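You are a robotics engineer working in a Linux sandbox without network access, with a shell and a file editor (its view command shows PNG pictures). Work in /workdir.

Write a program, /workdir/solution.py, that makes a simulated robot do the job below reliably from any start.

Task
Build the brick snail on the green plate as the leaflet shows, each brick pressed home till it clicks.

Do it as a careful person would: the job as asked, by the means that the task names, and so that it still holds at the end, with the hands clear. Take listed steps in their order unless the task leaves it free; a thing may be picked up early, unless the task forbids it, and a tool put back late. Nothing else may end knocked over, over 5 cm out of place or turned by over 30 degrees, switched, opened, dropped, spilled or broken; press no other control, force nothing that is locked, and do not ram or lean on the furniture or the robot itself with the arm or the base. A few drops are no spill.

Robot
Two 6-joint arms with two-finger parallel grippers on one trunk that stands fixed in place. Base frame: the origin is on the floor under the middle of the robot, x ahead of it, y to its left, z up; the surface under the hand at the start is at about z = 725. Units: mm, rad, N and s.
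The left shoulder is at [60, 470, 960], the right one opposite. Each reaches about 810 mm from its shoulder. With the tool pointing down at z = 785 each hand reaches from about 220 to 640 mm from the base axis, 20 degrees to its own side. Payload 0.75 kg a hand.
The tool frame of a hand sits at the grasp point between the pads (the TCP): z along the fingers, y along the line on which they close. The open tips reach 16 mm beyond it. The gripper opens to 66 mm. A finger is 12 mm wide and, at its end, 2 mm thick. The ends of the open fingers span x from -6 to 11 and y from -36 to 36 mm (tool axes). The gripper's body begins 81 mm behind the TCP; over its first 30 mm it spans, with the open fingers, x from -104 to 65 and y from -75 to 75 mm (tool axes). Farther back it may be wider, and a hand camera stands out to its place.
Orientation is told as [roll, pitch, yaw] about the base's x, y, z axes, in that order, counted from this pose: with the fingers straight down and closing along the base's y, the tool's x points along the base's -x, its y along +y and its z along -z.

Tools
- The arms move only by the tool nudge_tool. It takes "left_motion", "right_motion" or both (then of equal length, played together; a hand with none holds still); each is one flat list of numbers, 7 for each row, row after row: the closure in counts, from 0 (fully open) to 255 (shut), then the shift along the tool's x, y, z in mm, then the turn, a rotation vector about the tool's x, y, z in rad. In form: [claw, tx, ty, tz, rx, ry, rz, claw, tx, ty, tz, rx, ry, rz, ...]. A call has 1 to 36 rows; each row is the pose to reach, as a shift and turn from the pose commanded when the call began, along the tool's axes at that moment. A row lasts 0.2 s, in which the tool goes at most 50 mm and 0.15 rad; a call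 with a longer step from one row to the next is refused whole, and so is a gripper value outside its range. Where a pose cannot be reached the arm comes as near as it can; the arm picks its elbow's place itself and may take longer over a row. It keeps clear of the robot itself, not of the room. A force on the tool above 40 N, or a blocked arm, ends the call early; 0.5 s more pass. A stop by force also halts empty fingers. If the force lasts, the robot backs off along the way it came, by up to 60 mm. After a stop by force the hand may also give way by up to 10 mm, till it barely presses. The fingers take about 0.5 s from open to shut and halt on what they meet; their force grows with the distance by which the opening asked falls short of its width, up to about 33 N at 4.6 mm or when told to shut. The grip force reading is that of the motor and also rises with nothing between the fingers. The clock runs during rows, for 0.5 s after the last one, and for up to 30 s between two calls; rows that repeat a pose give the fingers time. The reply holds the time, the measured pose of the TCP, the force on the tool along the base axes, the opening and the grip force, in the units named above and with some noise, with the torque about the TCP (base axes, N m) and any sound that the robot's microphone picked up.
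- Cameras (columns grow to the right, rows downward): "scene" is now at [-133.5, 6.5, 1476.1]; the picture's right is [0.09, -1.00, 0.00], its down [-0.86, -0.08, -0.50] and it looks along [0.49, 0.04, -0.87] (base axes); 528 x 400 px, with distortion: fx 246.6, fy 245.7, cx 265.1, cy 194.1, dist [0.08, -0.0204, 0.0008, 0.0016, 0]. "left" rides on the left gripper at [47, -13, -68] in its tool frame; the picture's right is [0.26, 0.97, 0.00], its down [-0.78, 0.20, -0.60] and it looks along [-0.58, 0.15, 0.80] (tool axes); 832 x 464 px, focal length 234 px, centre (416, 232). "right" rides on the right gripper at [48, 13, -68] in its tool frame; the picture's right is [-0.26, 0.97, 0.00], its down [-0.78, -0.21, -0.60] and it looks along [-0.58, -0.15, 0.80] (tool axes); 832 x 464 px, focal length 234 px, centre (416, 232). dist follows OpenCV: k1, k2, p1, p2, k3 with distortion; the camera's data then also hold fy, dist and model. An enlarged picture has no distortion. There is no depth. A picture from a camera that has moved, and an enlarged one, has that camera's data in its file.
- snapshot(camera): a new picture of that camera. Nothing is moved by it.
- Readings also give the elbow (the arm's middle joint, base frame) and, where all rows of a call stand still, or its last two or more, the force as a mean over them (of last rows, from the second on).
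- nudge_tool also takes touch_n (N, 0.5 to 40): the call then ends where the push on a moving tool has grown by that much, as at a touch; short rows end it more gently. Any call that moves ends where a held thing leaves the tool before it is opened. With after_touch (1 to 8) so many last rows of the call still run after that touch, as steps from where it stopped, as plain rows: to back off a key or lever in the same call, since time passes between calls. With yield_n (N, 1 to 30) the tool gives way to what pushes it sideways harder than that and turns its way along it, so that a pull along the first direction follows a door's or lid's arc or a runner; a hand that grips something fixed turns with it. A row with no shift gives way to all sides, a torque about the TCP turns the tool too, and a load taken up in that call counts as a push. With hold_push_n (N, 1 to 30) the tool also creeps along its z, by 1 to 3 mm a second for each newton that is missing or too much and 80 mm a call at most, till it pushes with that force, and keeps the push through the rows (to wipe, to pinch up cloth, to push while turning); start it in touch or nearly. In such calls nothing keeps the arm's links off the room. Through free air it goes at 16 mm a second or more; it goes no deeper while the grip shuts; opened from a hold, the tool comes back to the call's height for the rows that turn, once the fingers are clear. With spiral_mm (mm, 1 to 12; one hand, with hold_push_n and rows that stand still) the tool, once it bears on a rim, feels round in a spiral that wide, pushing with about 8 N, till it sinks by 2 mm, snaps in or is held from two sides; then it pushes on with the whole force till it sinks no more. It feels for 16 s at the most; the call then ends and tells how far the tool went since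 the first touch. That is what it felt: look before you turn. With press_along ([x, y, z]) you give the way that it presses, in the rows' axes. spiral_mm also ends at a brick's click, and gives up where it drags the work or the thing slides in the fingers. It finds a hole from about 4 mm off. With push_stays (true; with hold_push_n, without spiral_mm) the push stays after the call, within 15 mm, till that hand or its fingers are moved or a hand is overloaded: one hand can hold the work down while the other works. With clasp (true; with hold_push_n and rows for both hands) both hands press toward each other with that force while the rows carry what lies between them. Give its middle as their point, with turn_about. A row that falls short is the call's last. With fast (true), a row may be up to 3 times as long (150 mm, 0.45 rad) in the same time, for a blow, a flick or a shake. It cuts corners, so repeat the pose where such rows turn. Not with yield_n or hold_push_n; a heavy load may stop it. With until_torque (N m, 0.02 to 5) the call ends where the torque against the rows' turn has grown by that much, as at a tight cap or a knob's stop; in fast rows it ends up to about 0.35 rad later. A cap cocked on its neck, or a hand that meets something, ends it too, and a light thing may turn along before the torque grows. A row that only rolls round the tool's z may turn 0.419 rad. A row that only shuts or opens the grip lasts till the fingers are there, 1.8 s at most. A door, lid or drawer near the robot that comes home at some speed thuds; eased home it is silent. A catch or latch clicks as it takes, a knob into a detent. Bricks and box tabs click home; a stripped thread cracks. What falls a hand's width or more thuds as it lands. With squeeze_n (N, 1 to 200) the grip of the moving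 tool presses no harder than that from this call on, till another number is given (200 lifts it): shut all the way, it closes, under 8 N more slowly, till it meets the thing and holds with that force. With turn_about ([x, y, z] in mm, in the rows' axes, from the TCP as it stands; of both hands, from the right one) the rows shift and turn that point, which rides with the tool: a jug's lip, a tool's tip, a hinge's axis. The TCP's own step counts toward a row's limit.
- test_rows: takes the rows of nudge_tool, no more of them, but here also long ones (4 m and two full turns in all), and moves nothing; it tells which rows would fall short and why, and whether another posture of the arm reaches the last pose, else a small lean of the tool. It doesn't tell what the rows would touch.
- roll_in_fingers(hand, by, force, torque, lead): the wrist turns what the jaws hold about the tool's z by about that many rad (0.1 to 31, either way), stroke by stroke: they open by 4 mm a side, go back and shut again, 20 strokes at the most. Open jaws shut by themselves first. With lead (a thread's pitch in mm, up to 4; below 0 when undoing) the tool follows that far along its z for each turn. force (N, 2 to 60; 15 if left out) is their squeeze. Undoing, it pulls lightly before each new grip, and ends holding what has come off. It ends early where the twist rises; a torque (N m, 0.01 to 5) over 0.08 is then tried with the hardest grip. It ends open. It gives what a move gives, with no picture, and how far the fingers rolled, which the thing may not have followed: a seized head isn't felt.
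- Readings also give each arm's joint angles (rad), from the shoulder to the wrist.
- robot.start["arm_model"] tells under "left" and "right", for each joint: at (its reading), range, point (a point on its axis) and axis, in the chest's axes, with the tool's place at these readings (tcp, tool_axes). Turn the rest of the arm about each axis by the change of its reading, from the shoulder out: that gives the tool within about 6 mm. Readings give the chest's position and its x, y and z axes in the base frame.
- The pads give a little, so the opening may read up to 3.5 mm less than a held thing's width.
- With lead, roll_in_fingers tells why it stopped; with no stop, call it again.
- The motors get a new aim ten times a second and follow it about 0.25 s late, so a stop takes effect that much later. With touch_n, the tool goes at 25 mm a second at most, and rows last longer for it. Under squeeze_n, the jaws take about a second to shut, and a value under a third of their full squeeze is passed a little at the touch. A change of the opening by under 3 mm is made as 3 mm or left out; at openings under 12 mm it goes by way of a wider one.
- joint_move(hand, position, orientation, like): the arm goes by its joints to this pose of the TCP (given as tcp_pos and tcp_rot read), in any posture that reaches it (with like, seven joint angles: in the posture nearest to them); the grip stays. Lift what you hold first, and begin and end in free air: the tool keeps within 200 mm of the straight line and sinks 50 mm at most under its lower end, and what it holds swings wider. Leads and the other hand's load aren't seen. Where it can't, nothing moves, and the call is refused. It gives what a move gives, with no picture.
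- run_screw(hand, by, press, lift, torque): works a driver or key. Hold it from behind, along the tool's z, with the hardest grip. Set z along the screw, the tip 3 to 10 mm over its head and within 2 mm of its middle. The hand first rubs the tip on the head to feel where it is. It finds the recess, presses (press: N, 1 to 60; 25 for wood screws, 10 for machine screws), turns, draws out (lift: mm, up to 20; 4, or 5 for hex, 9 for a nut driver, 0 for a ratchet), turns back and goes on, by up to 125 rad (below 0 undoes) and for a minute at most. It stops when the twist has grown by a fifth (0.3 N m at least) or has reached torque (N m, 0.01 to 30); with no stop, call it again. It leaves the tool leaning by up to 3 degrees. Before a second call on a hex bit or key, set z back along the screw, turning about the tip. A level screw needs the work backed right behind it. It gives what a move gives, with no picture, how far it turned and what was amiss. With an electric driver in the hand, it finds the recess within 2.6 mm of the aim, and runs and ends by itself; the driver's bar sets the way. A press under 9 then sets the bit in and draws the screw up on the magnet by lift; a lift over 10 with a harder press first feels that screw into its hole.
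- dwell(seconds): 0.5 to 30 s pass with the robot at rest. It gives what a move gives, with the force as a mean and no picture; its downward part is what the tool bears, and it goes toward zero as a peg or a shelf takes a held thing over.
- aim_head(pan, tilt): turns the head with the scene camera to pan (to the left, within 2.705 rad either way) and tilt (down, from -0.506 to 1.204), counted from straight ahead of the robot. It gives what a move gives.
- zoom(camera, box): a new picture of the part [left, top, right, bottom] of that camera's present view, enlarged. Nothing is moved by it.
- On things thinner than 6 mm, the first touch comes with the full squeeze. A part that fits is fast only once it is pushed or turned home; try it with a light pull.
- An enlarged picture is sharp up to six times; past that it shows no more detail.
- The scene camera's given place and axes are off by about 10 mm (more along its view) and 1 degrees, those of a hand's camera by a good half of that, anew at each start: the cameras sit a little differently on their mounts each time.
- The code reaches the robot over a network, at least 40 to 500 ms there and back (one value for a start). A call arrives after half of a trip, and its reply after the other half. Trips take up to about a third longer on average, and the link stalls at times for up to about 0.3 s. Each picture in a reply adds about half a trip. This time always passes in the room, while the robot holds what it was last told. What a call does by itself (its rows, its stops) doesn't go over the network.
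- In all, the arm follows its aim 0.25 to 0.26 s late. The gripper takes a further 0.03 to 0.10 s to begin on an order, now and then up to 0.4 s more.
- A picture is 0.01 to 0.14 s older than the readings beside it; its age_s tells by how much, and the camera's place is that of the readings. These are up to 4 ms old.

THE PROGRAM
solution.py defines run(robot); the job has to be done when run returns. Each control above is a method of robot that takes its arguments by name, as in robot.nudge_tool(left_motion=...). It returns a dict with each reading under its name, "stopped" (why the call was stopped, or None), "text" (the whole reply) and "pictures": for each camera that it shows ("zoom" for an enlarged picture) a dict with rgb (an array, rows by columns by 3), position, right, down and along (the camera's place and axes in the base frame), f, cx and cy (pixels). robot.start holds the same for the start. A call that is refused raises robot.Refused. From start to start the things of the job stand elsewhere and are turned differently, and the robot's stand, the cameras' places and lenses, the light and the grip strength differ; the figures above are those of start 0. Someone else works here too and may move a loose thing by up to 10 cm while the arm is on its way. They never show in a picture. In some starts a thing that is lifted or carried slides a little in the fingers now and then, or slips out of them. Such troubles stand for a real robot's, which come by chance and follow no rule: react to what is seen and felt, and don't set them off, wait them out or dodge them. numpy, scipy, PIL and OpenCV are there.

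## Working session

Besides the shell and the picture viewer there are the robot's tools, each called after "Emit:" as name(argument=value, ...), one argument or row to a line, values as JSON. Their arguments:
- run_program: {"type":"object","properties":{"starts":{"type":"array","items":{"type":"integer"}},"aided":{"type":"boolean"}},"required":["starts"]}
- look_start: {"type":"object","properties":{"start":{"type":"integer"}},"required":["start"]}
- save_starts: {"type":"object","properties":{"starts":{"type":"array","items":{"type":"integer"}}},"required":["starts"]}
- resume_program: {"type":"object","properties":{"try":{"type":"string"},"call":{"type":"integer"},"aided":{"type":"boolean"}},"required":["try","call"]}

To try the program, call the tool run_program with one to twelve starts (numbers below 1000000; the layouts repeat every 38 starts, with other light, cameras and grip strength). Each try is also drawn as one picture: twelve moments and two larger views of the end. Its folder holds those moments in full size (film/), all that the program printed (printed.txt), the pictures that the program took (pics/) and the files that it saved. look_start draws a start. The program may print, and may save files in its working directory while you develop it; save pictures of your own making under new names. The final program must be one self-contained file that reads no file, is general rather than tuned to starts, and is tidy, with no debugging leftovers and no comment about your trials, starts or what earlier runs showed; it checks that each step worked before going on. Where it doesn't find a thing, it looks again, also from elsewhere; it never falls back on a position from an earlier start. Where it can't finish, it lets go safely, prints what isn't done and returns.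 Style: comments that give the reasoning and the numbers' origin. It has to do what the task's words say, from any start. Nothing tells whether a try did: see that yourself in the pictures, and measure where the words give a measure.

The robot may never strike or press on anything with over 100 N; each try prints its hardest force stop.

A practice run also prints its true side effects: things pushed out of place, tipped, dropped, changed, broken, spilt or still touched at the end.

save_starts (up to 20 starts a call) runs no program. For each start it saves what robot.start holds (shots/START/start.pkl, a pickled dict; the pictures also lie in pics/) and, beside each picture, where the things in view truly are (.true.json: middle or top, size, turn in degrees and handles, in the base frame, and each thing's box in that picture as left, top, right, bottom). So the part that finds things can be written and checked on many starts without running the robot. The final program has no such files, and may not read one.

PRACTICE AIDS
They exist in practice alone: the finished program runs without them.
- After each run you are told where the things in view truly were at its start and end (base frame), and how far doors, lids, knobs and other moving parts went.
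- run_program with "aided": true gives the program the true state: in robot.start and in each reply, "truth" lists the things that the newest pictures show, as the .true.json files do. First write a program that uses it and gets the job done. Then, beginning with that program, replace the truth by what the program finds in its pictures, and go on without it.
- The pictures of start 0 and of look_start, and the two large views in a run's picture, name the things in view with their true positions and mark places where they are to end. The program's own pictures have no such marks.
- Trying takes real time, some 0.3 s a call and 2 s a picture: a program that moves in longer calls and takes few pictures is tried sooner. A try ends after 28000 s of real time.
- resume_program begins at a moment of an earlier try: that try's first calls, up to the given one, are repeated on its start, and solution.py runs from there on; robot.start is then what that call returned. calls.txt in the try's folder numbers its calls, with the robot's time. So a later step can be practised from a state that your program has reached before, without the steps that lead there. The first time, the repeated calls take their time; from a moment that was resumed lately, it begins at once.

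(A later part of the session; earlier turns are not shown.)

```bash
cd /workdir; ls -la . src dev; cat src/a_geometry.py
```

```text
.:
total 36
drwxr-xr-x  8 agent agent 4096 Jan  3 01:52 .
drwxr-xr-x 22 root  root  4096 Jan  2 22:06 ..
drwxr-xr-x  3 agent agent 4096 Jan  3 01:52 dev
drwxr-xr-x  2 agent agent 4096 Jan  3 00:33 pics
drwxr-xr-x 31 agent agent 4096 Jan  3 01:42 runs
drwxr-xr-x 22 agent agent 4096 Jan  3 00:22 shots
-rw-r--r--  1 agent agent 1122 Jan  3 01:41 solution.py
drwxr-xr-x  2 agent agent 4096 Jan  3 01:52 src
drwxr-xr-x  3 agent agent 4096 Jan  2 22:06 start0

dev:
total 68032
drwxr-xr-x 3 agent agent     4096 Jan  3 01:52 .
drwxr-xr-x 8 agent agent     4096 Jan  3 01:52 ..
drwxr-xr-x 2 agent agent     4096 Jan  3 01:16 __pycache__
-rw-r--r-- 1 agent agent     3585 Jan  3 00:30 base.py
-rw-r--r-- 1 agent agent     5821 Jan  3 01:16 core.py
-rw-r--r-- 1 agent agent     5255 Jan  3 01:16 core0.py
-rw-r--r-- 1 agent agent     3102 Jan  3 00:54 exp1.py
-rw-r--r-- 1 agent agent      848 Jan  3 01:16 exp2.py
-rw-r--r-- 1 agent agent 69522494 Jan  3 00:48 keep.pkl
-rw-r--r-- 1 agent agent      159 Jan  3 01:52 mk.sh
-rw-r--r-- 1 agent agent      483 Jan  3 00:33 sheet.py
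-rw-r--r-- 1 agent agent    24908 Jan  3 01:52 snail.py
-rw-r--r-- 1 agent agent     1298 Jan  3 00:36 t1.py
-rw-r--r-- 1 agent agent     1607 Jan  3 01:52 t10.py
-rw-r--r-- 1 agent agent     2552 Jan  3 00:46 t2.py
-rw-r--r-- 1 agent agent     2167 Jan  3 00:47 t3.py
-rw-r--r-- 1 agent agent     2684 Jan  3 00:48 t4.py
-rw-r--r-- 1 agent agent     1516 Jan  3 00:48 t5.py
-rw-r--r-- 1 agent agent      938 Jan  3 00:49 t6.py
-rw-r--r-- 1 agent agent     2758 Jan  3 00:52 t7.py
-rw-r--r-- 1 agent agent      872 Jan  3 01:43 t8.py
-rw-r--r-- 1 agent agent     1771 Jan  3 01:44 t9.py
-rw-r--r-- 1 agent agent    15669 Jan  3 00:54 vis.py

src:
total 36
drwxr-xr-x 2 agent agent  4096 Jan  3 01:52 .
drwxr-xr-x 8 agent agent  4096 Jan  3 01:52 ..
-rw-r--r-- 1 agent agent  9428 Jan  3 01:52 a_geometry.py
-rw-r--r-- 1 agent agent 15478 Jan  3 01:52 b_vision.py
"""Build the brick snail of the leaflet on the green plate.

The scene camera finds the plate, the trays and the loose bricks. Each brick is then fetched and set under the eye
of the hand's own camera: models of the held brick and of the snail so far are fitted to the same picture, which
gives their offset to about 0.1 mm whatever the arm's readings are worth. Poses are 4x4 matrices; mm, rad and N.
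"""
from collections import namedtuple
from itertools import product

import cv2
import numpy as np
from scipy.optimize import least_squares
from scipy.spatial import ConvexHull
from scipy.spatial.transform import Rotation

cv2.setNumThreads(1)

# The bricks are the usual toy bricks at twice the size. GAP is the play that each side leaves to its neighbour.
PITCH, BRICK_H, PLATE_H, GAP = 16.0, 19.2, 6.4, 0.2
STUD_H, STUD_R, STUD_HOLE, SLOPE_LIP, ROUND_R = 4.3, 4.7, 2.9, 7.2, 7.4
TABLE, TRAY_FLOOR, TRAY_RIM = 725.0, 730.0, 739.0
TIP = 16.0                                   # the fingertips lie this far beyond the TCP

# The leaflet's steps 2 to 8: shape, colour and seats as (x, y, layer, turn). x runs from the middle of the
# 10 x 6 plate toward the snail's head. The order within a step is free.
STEPS = [('long', 'yellow', [(-32, 0, 0, 0), (32, 0, 0, 0)]),
         ('long', 'red', [(-16, 0, 1, 0)]),
         ('slope', 'orange', [(-32, 0, 2, np.pi), (0, 0, 2, 0)]),
         ('tile', 'red', [(-16, 0, 3, 0)]),
         ('square', 'yellow', [(48, 0, 1, 0)]),
         ('square', 'yellow', [(48, 0, 2, 0)]),
         ('round', 'black', [(56, -8, 3, 0), (56, 8, 3, 0)])]


class Trouble(Exception):
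    """A step didn't work; the caller clears up, looks again and has another go."""


# ---------------------------------------------------------------- geometry

FINGERS_DOWN = np.diag([-1.0, 1, -1])
UP = np.array([0, 0, 1.0])


def frame(R=np.eye(3), p=(0, 0, 0)):
    T = np.eye(4)
    T[:3, :3], T[:3, 3] = R, p
    return T


def inv(T):
    return frame(T[:3, :3].T, -T[:3, :3].T @ T[:3, 3])


def rot(w):
    return cv2.Rodrigues(np.array(w, float))[0]


def rotvec(R):
    return Rotation.from_matrix(R).as_rotvec()


def at(x=0, y=0, z=0, yaw=0):
    return frame(rot([0, 0, yaw]), (x, y, z))


def twist(x):
    return frame(rot(x[3:]), x[:3])


def untwist(T):
    return np.r_[T[:3, 3], rotvec(T[:3, :3])]


def apply(T, P):
    return np.asarray(P, float) @ T[:3, :3].T + T[:3, 3]


def raised(T, h):
    return at(z=h) @ T


def wrap(a):
    return (a + np.pi) % (2 * np.pi) - np.pi


def bearing(v):
    return np.arctan2(v[1], v[0])


def level(T, z):
    """The pose T laid flat at the height z."""
    return at(T[0, 3], T[1, 3], z, bearing(T[:, 0]))


def pointing_down(p, yaw):
    return frame(rot([0, 0, yaw]) @ FINGERS_DOWN, p)


def lean_and_yaw(T):
    """A tool's orientation as a lean (a level rotation vector) after a turn about the vertical."""
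    axis = np.array([T[1, 2], -T[0, 2], 0.0])
    size = np.linalg.norm(axis)
    lean = axis * np.arctan2(size, -T[2, 2]) / max(size, 1e-9)
    return lean, bearing((rot(-lean) @ T[:3, :3] @ FINGERS_DOWN)[:, 0])


def outside(box, half, P):
    """How far the points P lie outside a rectangle, seen from above; below zero inside it."""
    d = np.abs(apply(inv(box), P)[..., :2]) - half
    return np.linalg.norm(np.maximum(d, 0), axis=-1) + np.minimum(d.max(-1), 0)


# ---------------------------------------------------------------- models of the things

def circle(r, z, n, centre=(0, 0)):
    """Points, tangents and outward normals of a level circle."""
    a = (np.arange(n) + 0.5) * 2 * np.pi / n
    out = np.c_[np.cos(a), np.sin(a), np.zeros(n)]
    return out * r + [*centre, z], np.cross(UP, out), out


class Shape:
    """A convex body with studs, and points along the edges that a camera can see of it."""

    def __init__(self, corners, studs=(), step=1.5, ring=16, radius=None):
        self.corners, self.studs, self.radius = np.array(corners, float), np.reshape(studs, (-1, 2)), radius
        self.half, self.top = self.corners[:, :2].max(0), self.corners[:, 2].max()
        self.planes = np.unique(ConvexHull(self.corners).equations.round(5) + 0.0, axis=0)
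        rows = []

        def add(points, tangent, face1, face2, on_stud=0):
            columns = [np.broadcast_to(v, points.shape) for v in (points, tangent, face1, face2)]
            rows.append(np.c_[np.hstack(columns), np.full(len(points), on_stud)])

        if radius:
            add(*circle(radius, self.top, 40), UP)
            add(*circle(radius, 0, 40), -UP)
        else:
            on = np.abs(self.corners @ self.planes[:, :3].T + self.planes[:, 3]) < 0.01
            for i, j in zip(*np.triu_indices(len(self.planes), 1)):
                ends = self.corners[on[:, i] & on[:, j]]
                if len(ends) == 2:
                    d = ends[1] - ends[0]
                    n = max(2, int(np.linalg.norm(d) / step))
                    add(ends[0] + np.outer((np.arange(n) + 0.5) / n, d), d / np.linalg.norm(d),
                        self.planes[i, :3], self.planes[j, :3])
        for centre in self.studs:
            for r, n in ((STUD_R, ring), (STUD_HOLE, ring * 3 // 4)):
                add(*circle(r, self.top + STUD_H, n, centre)[:2], UP, UP, 1)
        self.rows = np.vstack(rows)

    def edges(self, eye):
        """Rows of (point, tangent, 1 if on a stud) that face the eye."""
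        sight = eye - self.rows[:, :3]
        sight /= np.linalg.norm(sight, axis=1)[:, None]
        facing = np.maximum((sight * self.rows[:, 6:9]).sum(1), (sight * self.rows[:, 9:12]).sum(1)) > 0.03
        e = self.rows[facing][:, [0, 1, 2, 3, 4, 5, 12]]
        if self.radius and np.hypot(*eye[:2]) > 1.5 * self.radius:
            for side in (1, -1):                          # the two lines where the sight grazes a cylinder
                a = bearing(eye) + side * np.arccos(self.radius / np.hypot(*eye[:2]))
                e = np.r_[e, [[self.radius * np.cos(a), self.radius * np.sin(a), z, 0, 0, 1, 0]
                              for z in np.arange(1, self.top, 1.5)]]
        if len(self.studs):                               # studs hide bits of the top's far edges
            rim = np.flatnonzero((e[:, 6] == 0) & (e[:, 2] > self.top - 0.1))
            ray = (eye - e[rim, :3]) / (eye[2] - e[rim, 2:3])
            gaps = [np.linalg.norm((e[rim, :3] + ray * h)[:, None, :2] - self.studs, axis=2).min(1)
                    for h in (0.6 * STUD_H, STUD_H)]
            e = np.delete(e, rim[np.minimum(*gaps) < STUD_R + 0.3], axis=0)
        return e

    def hides(self, eye, P, grow):
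        """Which of the points P lie in or behind the body, grown by so many mm."""
        normal, offset = self.planes[:, :3], self.planes[:, 3] - grow
        a, b = P @ normal.T + offset, eye @ normal.T + offset
        with np.errstate(divide='ignore', invalid='ignore'):
            t = a / (a - b)
        enter = np.where((a > 0) & (b <= 0), t, 0).max(1)
        leave = np.where((a <= 0) & (b > 0), t, 1).min(1)
        return (enter < leave - 1e-4) & ~((a > 0) & (b > 0)).any(1)


def block(nx, ny, height, studs=True, **detail):
    x, y = nx * PITCH / 2 - GAP, ny * PITCH / 2 - GAP
    grid = [((i - (nx - 1) / 2) * PITCH, (j - (ny - 1) / 2) * PITCH) for i in range(nx) for j in range(ny)]
    return Shape(list(product((-x, x), (-y, y), (0, height))), grid if studs else (), **detail)


def slope_brick():
    e = PITCH - GAP
    side = [(-e, 0), (e, 0), (e, SLOPE_LIP), (0, BRICK_H), (-e, BRICK_H)]
    return Shape([(x, y, z) for x, z in side for y in (-e, e)], [(-8, -8), (-8, 8)])


# A shape's frame sits in the middle of its underside. The slope falls toward its +x.
SHAPES = dict(plate=block(10, 6, PLATE_H, step=2.5, ring=12), long=block(4, 2, BRICK_H), square=block(2, 2, BRICK_H),
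              tile=block(2, 2, PLATE_H, studs=False), slope=slope_brick(),
              round=Shape(np.r_[circle(ROUND_R, 0, 16)[0], circle(ROUND_R, BRICK_H, 16)[0]], [(0, 0)], radius=ROUND_R))
TURN_OF_SYMMETRY = dict(long=np.pi, square=np.pi / 2, tile=np.pi / 2, slope=2 * np.pi, round=np.pi / 8)
KINDS_OF = dict(yellow=('long', 'square'), red=('long', 'tile'), orange=('slope',), black=('round',))


def alone(kind):
    return [(SHAPES[kind], np.eye(4))]


def seat_pose(seat):
    x, y, layer, turn = seat
    return at(x, y, PLATE_H + layer * BRICK_H, turn)


class FingerOutline:
    """The three edges of a finger that its hand's camera sees against the table (tool axes, pad at y = 0)."""

    def __init__(self, side):
        line = np.array([(11, 15.1, -14), (4.8, 1.5, TIP), (4.8, 0, TIP), (-4.8, 0, TIP), (-15.7, 3.1, -14)])
        line, rows = line * [1, side, 1], []
        for a, b, first, last, n in ((0, 1, 0.3, 0.97, 24), (2, 3, 0.08, 0.92, 16), (3, 4, 0.03, 1, 24)):
            d = line[b] - line[a]
            rows += [[*(line[a] + t * d), *(d / np.linalg.norm(d)), 0] for t in np.linspace(first, last, n)]
        self.rows = np.array(rows)

    def edges(self, eye):
        return self.rows

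    def hides(self, eye, P, grow):
        return np.zeros(len(P), bool)


def finger_bulk(side):
    tip = [(x, y, TIP) for x in (-4.8, 4.8) for y in (0, 1.5)]
    root = [(-26, 6, -42), (26, 6, -42), (17, 28, -42), (-17, 28, -42)]
    return Shape(np.array(tip + root) * [1, side, 1])


FINGER_OUTLINE = {side: FingerOutline(side) for side in (1, -1)}
FINGER_BULK = {side: finger_bulk(side) for side in (1, -1)}
```

```bash
cd /workdir; cat src/b_vision.py
```

```text
# ---------------------------------------------------------------- fitting models to pictures

# X is a model's pose in the camera, score the share of its visible edge that was found in the picture:
# 0.55 to 0.9 where it lies right, under 0.4 where it doesn't.
Fit = namedtuple('Fit', 'X score')
Brick = namedtuple('Brick', 'kind colour pose score')
GOOD_FIT = 0.45


class View:
    """A picture with its camera. blockers are (shape, pose in the camera, margin) of things in the way."""

    def __init__(self, picture):
        self.rgb, self.f = picture['rgb'], picture['f']
        self.centre = np.array([picture['cx'], picture['cy']]) - 0.5
        U, _, V = np.linalg.svd(np.c_[picture['right'], picture['down'], picture['along']])
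        self.pose = frame(U @ V, picture['position'])
        self.size = np.array(self.rgb.shape[1::-1])
        self.tone = cv2.GaussianBlur(self.rgb.astype(np.float32), (0, 0), 0.8)
        self.blockers, self.balance = [], np.ones(3, np.float32)

    def project(self, P):
        return P[..., :2] / np.maximum(P[..., 2:], 1) * self.f + self.centre

    def free(self):
        """1 where no blocker stands in the picture."""
        mask = np.ones(self.rgb.shape[:2], np.uint8)
        for shape, X, _ in self.blockers:
            hull = cv2.convexHull(np.clip(self.project(apply(X, shape.corners)), -5000, 5000).astype(np.int32))
            cv2.fillConvexPoly(mask, hull, 0)
            cv2.polylines(mask, [hull], True, 0, 7)
        return mask

    def tint(self, colour):
        return tint(self.tone * self.balance, colour)


def table_balance(rgb):
    """Gains that take out a camera's cast and exposure: they bring the bare table to a standard beige."""
    c = rgb.reshape(-1, 3).astype(np.float32)
    warmth = (c[:, 0] - c[:, 2]) / (c[:, 0] + 10)
    wood = c[(warmth > 0.22) & (warmth < 0.55) & (c[:, 0] > c[:, 1]) & (c[:, 0] > np.percentile(c[:, 0], 40))]
    return np.float32([200, 162, 120]) / np.median(wood, axis=0) if len(wood) else np.ones(3, np.float32)


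def tint(c, colour):
    """How much each pixel of a balanced picture looks like that colour, 0 to 1.

    Glare adds white, which leaves (g - b) / (r - b) alone: 0.63 for yellow, 0.36 for orange, 0 for red. The table
    shares its hue with yellow, but has a saturation of only 0.38, and more only where it lies in deep shade."""
    r, g, b = c[..., 0], c[..., 1], c[..., 2]
    saturation, hue = (r - b) / (r + 10), (g - b) / np.maximum(r - b, 1)

    def ramp(v, low, high):
        return np.clip((v - low) / (high - low), 0, 1)

    return {'yellow': lambda: ramp(saturation, 0.5, 0.64) * ramp(hue, 0.46, 0.54) * ramp(r, 40, 80),
            'orange': lambda: ramp(saturation, 0.45, 0.6) * ramp(hue, 0.14, 0.22) * ramp(hue, 0.5, 0.42) * ramp(r, 50, 110),
            'red': lambda: ramp(saturation, 0.25, 0.45) * ramp(hue, 0.22, 0.14) * ramp(r, 25, 50),
            'black': lambda: ramp(c.max(-1), 75, 45) * ramp(r - b, 40, 25),
            'green': lambda: ramp((g - r) / (g + 20), 0, 0.1),
            'pale': lambda: ramp(saturation, 0.28, 0.22) * ramp(r, 90, 110)}[colour]()


def visible(view, parts, X):
    """Rows of (point, tangent, on a stud, part's number) of the parts [(shape, pose)] that the view can see."""
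    eye, rows = inv(X)[:3, 3], []
    for k, (shape, A) in enumerate(parts):
        e = shape.edges(apply(inv(A), eye))
        rows.append(np.c_[apply(A, e[:, :3]), e[:, 3:6] @ A[:3, :3].T, e[:, 6], np.full(len(e), k)])
    e = np.vstack(rows)
    P = apply(X, e[:, :3])
    uv = view.project(P)
    e = e[(P[:, 2] > 15) & (uv > 3).all(1) & (uv < view.size - 4).all(1)]
    for k, (shape, A) in enumerate(parts if len(parts) > 1 else ()):
        e = e[(e[:, 7] == k) | ~shape.hides(apply(inv(A), eye), apply(inv(A), e[:, :3]), -0.05)]
    for shape, Y, margin in view.blockers:
        e = e[~shape.hides(inv(Y)[:3, 3], apply(inv(Y) @ X, e[:, :3]), margin)]
    return e


def probe(view, e, X, reach):
    """Across each edge point: where the picture has edges (px), how clear they are, and how the pose moves the point."""
    P = apply(X, e[:, :3])
    uv = view.project(P)
    along = view.project(P + 0.1 * e[:, 3:6] @ X[:3, :3].T) - uv
    along /= np.linalg.norm(along, axis=1)[:, None] + 1e-9
    across, steps = np.c_[-along[:, 1], along[:, 0]], np.arange(-reach - 2, reach + 3)
    profile = 0
    for side in (-1, 0, 1):
        grid = ((uv + side * along)[:, None] + across[:, None] * steps[:, None]).astype(np.float32)
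        profile = profile + cv2.remap(view.tone, grid, None, cv2.INTER_LINEAR, borderMode=cv2.BORDER_REPLICATE) / 3
    slope = np.linalg.norm(profile[:, 2:] - profile[:, :-2], axis=2) / 2
    before, here, after = slope[:, :-2], slope[:, 1:-1], slope[:, 2:]
    where = steps[2:-2] + np.clip(0.5 * (before - after) / np.minimum(before - 2 * here + after, -1e-9), -0.5, 0.5)
    contrast = here / (profile[:, 2:-2].mean(2) + 30)      # relative, so that edges in shade count; grain gives 0.02
    clear = np.where((here >= before) & (here > after), contrast ** 2 / (contrast ** 2 + 0.04 ** 2), 0)
    pull = (np.c_[across, -(across * P[:, :2]).sum(1) / P[:, 2]] * (view.f / P[:, 2:])) @ X[:3, :3]
    return where, clear, np.c_[pull, np.cross(e[:, :3], pull)]


def fit(view, parts, X, sigma, spreads, prior=None, studs=True):
    """Pull a model onto the picture's edges, heeding those within ever smaller spreads (mm) of its own.

    sigma tells how far the pose may leave the prior, as a shift and a turn in the model's axes."""
    prior, stiffness = X if prior is None else prior, np.diag(1 / np.square(sigma))
    for spread in spreads:
        e = visible(view, parts, X)
        e = e if studs else e[e[:, 6] == 0]
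        if len(e) < 12:
            return Fit(X, 0.0)
        px = max(0.6, spread * view.f / np.median(apply(X, e[:, :3])[:, 2]))
        where, clear, J = probe(view, e, X, int(np.ceil(2.5 * px)) + 1)
        x, off = np.zeros(6), untwist(inv(prior) @ X)
        for _ in range(5):
            weight = clear * np.exp(-0.5 * ((where - (J @ x)[:, None]) / px) ** 2)
            total = weight.sum(1)
            trusted = J.T * total / (total + 0.15) / (4 * px) ** 2    # neighbouring points err together, hence the 4
            aim = (weight * where).sum(1) / (total + 1e-9)
            x = np.linalg.solve(trusted @ J + stiffness, trusted @ aim - stiffness @ off)
        X = X @ twist(x)
    return Fit(X, float(weight.max(1).mean()))


def search(view, parts, X, reach, yaws, colour=None, blur=1.2):
    """The best places, best first, for a model that is slid (mm) and turned in its own level plane.

    The picture is laid out on the plane of the first part's top, where sliding the model only shifts its pattern."""
    top, eye = parts[0][0].top, inv(X)[:3, 3]
    radius = max(np.linalg.norm(apply(A, shape.corners)[:, :2], axis=1).max() for shape, A in parts)
    scale = float(np.clip(view.f / np.linalg.norm(eye), 0.8, 1.6 / blur))
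    m = int((radius + 6 + min(25 * np.hypot(*eye[:2]) / max(eye[2] - top, 1), 60)) * scale)
    n = m + int(reach * scale)
    plane = np.array([[1 / scale, 0, -n / scale], [0, 1 / scale, -n / scale], [0, 0, top], [0, 0, 1]])
    to_picture = np.array([[view.f, 0, view.centre[0]], [0, view.f, view.centre[1]], [0, 0, 1]]) @ (X @ plane)[:3]

    def laid_out(image, border=cv2.BORDER_CONSTANT):
        return cv2.warpPerspective(image, to_picture, (2 * n + 1,) * 2, borderMode=border,
                                   flags=cv2.INTER_LINEAR | cv2.WARP_INVERSE_MAP)

    def onto_plane(P):
        return (eye + (P - eye) * ((top - eye[2]) / (P[:, 2:] - eye[2])))[:, :2] * scale + m

    # Edges are told by twice their angle, so that it doesn't matter which side is the brighter one.
    tone = cv2.GaussianBlur(np.log(laid_out(view.tone, cv2.BORDER_REPLICATE) + 30), (0, 0), 0.6)
    free = cv2.erode(laid_out(view.free()), np.ones((3, 3), np.uint8)).astype(np.float32)
    gx, gy = (cv2.Sobel(tone, -1, *d, ksize=3, scale=1 / 8) for d in ((1, 0), (0, 1)))
    xx, yy, xy = (gx * gx).sum(2), (gy * gy).sum(2), (gx * gy).sum(2)
    field = np.dstack([xx - yy, 2 * xy]) * (free / (xx + yy + 0.04 ** 2))[..., None]
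    field = cv2.GaussianBlur(field, (0, 0), 0.6 * blur * scale)
    coloured = None if colour is None else (2 * laid_out(view.tint(colour)) - 1) * free
    found = []
    for yaw in yaws:
        Z = at(yaw=yaw)
        e = visible(view, parts, X @ Z)
        if len(e) < 12:
            continue
        P = apply(Z, e[:, :3])
        uv = onto_plane(P)
        angle = 2 * bearing((onto_plane(P + 0.1 * e[:, 3:6] @ Z[:3, :3].T) - uv).T)
        column, row = np.clip(uv.round().astype(int), 0, 2 * m).T
        pattern = np.zeros((2 * m + 1, 2 * m + 1, 2), np.float32)
        np.add.at(pattern, (row, column), -np.c_[np.cos(angle), np.sin(angle)] / len(e))
        score = cv2.matchTemplate(field, pattern, cv2.TM_CCORR)
        if colour:                                   # the colour within the outline and none in 4 mm around it
            body = np.zeros(pattern.shape[:2], np.uint8)
            cv2.fillConvexPoly(body, cv2.convexHull(onto_plane(apply(Z, parts[0][0].corners)).round().astype(np.int32)), 1)
            rim = cv2.dilate(body, np.ones((2 * int(4 * scale) + 1,) * 2, np.uint8)) - body
            contrast = (body / body.sum() - rim / max(rim.sum(), 1)).astype(np.float32)
            score += 0.25 * cv2.matchTemplate(coloured, contrast, cv2.TM_CCORR)
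        _, best, _, spot = cv2.minMaxLoc(score)
        found.append(Fit(X @ at(*(np.array(spot) - (n - m)) / scale, 0, yaw), best))
    return sorted(found, key=lambda f: -f.score)


def find_mount(view, stated, width):
    """Where a hand's camera truly sits in the tool's frame, from the outlines of its two fingers."""
    parts = [(FINGER_OUTLINE[side], at(y=side * width / 2)) for side in (1, -1)]
    tone, grey = view.tone, view.rgb.max(2).astype(np.float32)
    dark = 200 * np.clip(grey / np.percentile(grey, 75), 0.2, 0.65)     # first only black against not black
    view.tone, view.blockers = cv2.GaussianBlur(np.dstack([dark] * 3), (0, 0), 0.8), []
    rough = fit(view, parts, inv(stated), [15, 15, 15, 0.003, 0.003, 0.003], (8, 6, 4, 2, 1, 0.5, 0.3))
    view.tone = tone
    fine = fit(view, parts, rough.X, [15, 15, 15, 0.01, 0.01, 0.01], (0.4, 0.3, 0.3), prior=inv(stated))
    return inv(fine.X), fine.score


def find_snail(view, parts, X, reach, yaws):
    """Search for the plate with what is built on it. Its studs repeat, so the outline gets a try of its own."""
    sigma, fits = [10, 10, 10, 0.07, 0.07, 0.07], [Fit(X, 0.0)]
    for rough in search(view, parts, X, reach, yaws, 'green', blur=1.5)[:2]:
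        for start in (rough.X, fit(view, parts, rough.X, sigma, (4, 3, 2, 1), studs=False).X):
            fits.append(fit(view, parts, start, sigma, (2, 1.5, 1, 1, 0.5, 0.3, 0.3)))
    return max(fits, key=lambda f: f.score)


# ---------------------------------------------------------------- finding things on the table

def disc(diameter):
    return cv2.getStructuringElement(cv2.MORPH_ELLIPSE, (diameter, diameter))


class Overhead:
    """Views laid out on a level plane at one pixel to the mm: columns along the base's x, rows along its y."""

    def __init__(self, views, low, high, z):
        self.views, self.low = views, np.array(low, float)
        x, y = np.meshgrid(np.arange(low[0], high[0]), np.arange(low[1], high[1]))
        points = np.dstack([x, y, np.full(x.shape, z)])
        self.tone, self.seen = np.zeros(points.shape, np.float32), np.zeros(x.shape, np.uint8)
        self.source, inset = np.zeros(x.shape, int), np.zeros(x.shape)
        for k, view in enumerate(views):
            uv = view.project(apply(inv(view.pose), points)).astype(np.float32)
            margin = np.minimum(uv, view.size - 1 - uv).min(2)
            take = margin > inset
            self.tone[take] = (cv2.remap(view.tone, uv, None, cv2.INTER_LINEAR) * view.balance)[take]
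            self.seen[take] = cv2.remap(view.free(), uv, None, cv2.INTER_NEAREST)[take]
            self.source[take], inset[take] = k, margin[take]

    def patches(self, colour, least, most, thin=9):
        """Outlines (base x, y) of the patches of a colour with an area within bounds, the largest first."""
        mask = (tint(self.tone, colour) > 0.5).astype(np.uint8) * self.seen
        if colour != 'black':                        # glare may leave only the studs coloured
            mask = cv2.morphologyEx(mask, cv2.MORPH_CLOSE, disc(9))
        mask = cv2.morphologyEx(mask, cv2.MORPH_OPEN, disc(thin))          # lines of shade are thinner
        outlines = cv2.findContours(mask, cv2.RETR_EXTERNAL, cv2.CHAIN_APPROX_NONE)[0]
        outlines = sorted((o for o in outlines if least < cv2.contourArea(o) < most), key=cv2.contourArea, reverse=True)
        return [(o[:, 0] + self.low).astype(np.float32) for o in outlines]

    def view_of(self, p):
        column, row = np.clip(p[:2] - self.low, 0, np.array(self.seen.shape[::-1]) - 1).astype(int)
        return self.views[self.source[row, column]]


def rectangle(outline, z):
    """Pose and half sides of the smallest rectangle round an outline, its x along the longer side."""
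    centre, size, angle = cv2.minAreaRect(outline)
    return at(*centre, z, np.radians(angle + 90 * (size[1] > size[0]))), np.sort(size)[::-1] / 2


def overlap(view, kind, X, outline, z):
    """Area of intersection over area of union, of a brick's silhouette and a patch laid out at the height z."""
    eye, P = view.pose[:3, 3], apply(view.pose @ X, SHAPES[kind].corners)
    silhouette = cv2.convexHull((eye + (P - eye) * (z - eye[2]) / (P[:, 2:] - eye[2]))[:, :2].astype(np.float32))
    patch = cv2.convexHull(outline)
    both = cv2.intersectConvexConvex(silhouette, patch)[0]
    return both / (cv2.contourArea(silhouette) + cv2.contourArea(patch) - both)


def match_brick(view, kind, colour, pose, reach, yaws):
    """An upright brick of this kind near a pose: its pose in the camera and score."""
    fits = [fit(view, alone(kind), rough.X, [8, 8, 4, 0.02, 0.02, 0.1], (1.5, 1, 0.7, 0.5, 0.3, 0.25))
            for rough in search(view, alone(kind), inv(view.pose) @ pose, reach, yaws, colour)[:2]]
    return max(fits, key=lambda f: f.score, default=Fit(np.eye(4), 0.0))


def find_bricks(views, low, high, colours):
    """The upright bricks of these colours that the views show on the table, within x, y bounds."""
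    z = TRAY_RIM
    above, found = Overhead(views, low, high, z), []
    printed = [cv2.convexHull(o) for o in above.patches('green', 500, np.inf)]    # the leaflet's pictures, or the snail
    for colour in colours:
        for outline in above.patches(colour, 100, 900 if colour == 'black' else 6000):
            centre = outline.mean(0)
            if any(cv2.pointPolygonTest(hull, centre.tolist(), True) > -3 for hull in printed):
                continue
            view, guesses = above.view_of(centre), []
            for kind in KINDS_OF[colour]:
                yaws = [0] if kind == 'round' else np.arange(0, TURN_OF_SYMMETRY[kind], np.pi / 24)
                f = match_brick(view, kind, colour, at(*centre, (TABLE + TRAY_FLOOR) / 2), 22, yaws)
                if f.score > 0:
                    guesses.append((f.score + overlap(view, kind, f.X, outline, z), Brick(kind, colour, view.pose @ f.X, f.score)))
            if guesses:
                found.append(max(guesses, key=lambda g: g[0]))
    return found
```

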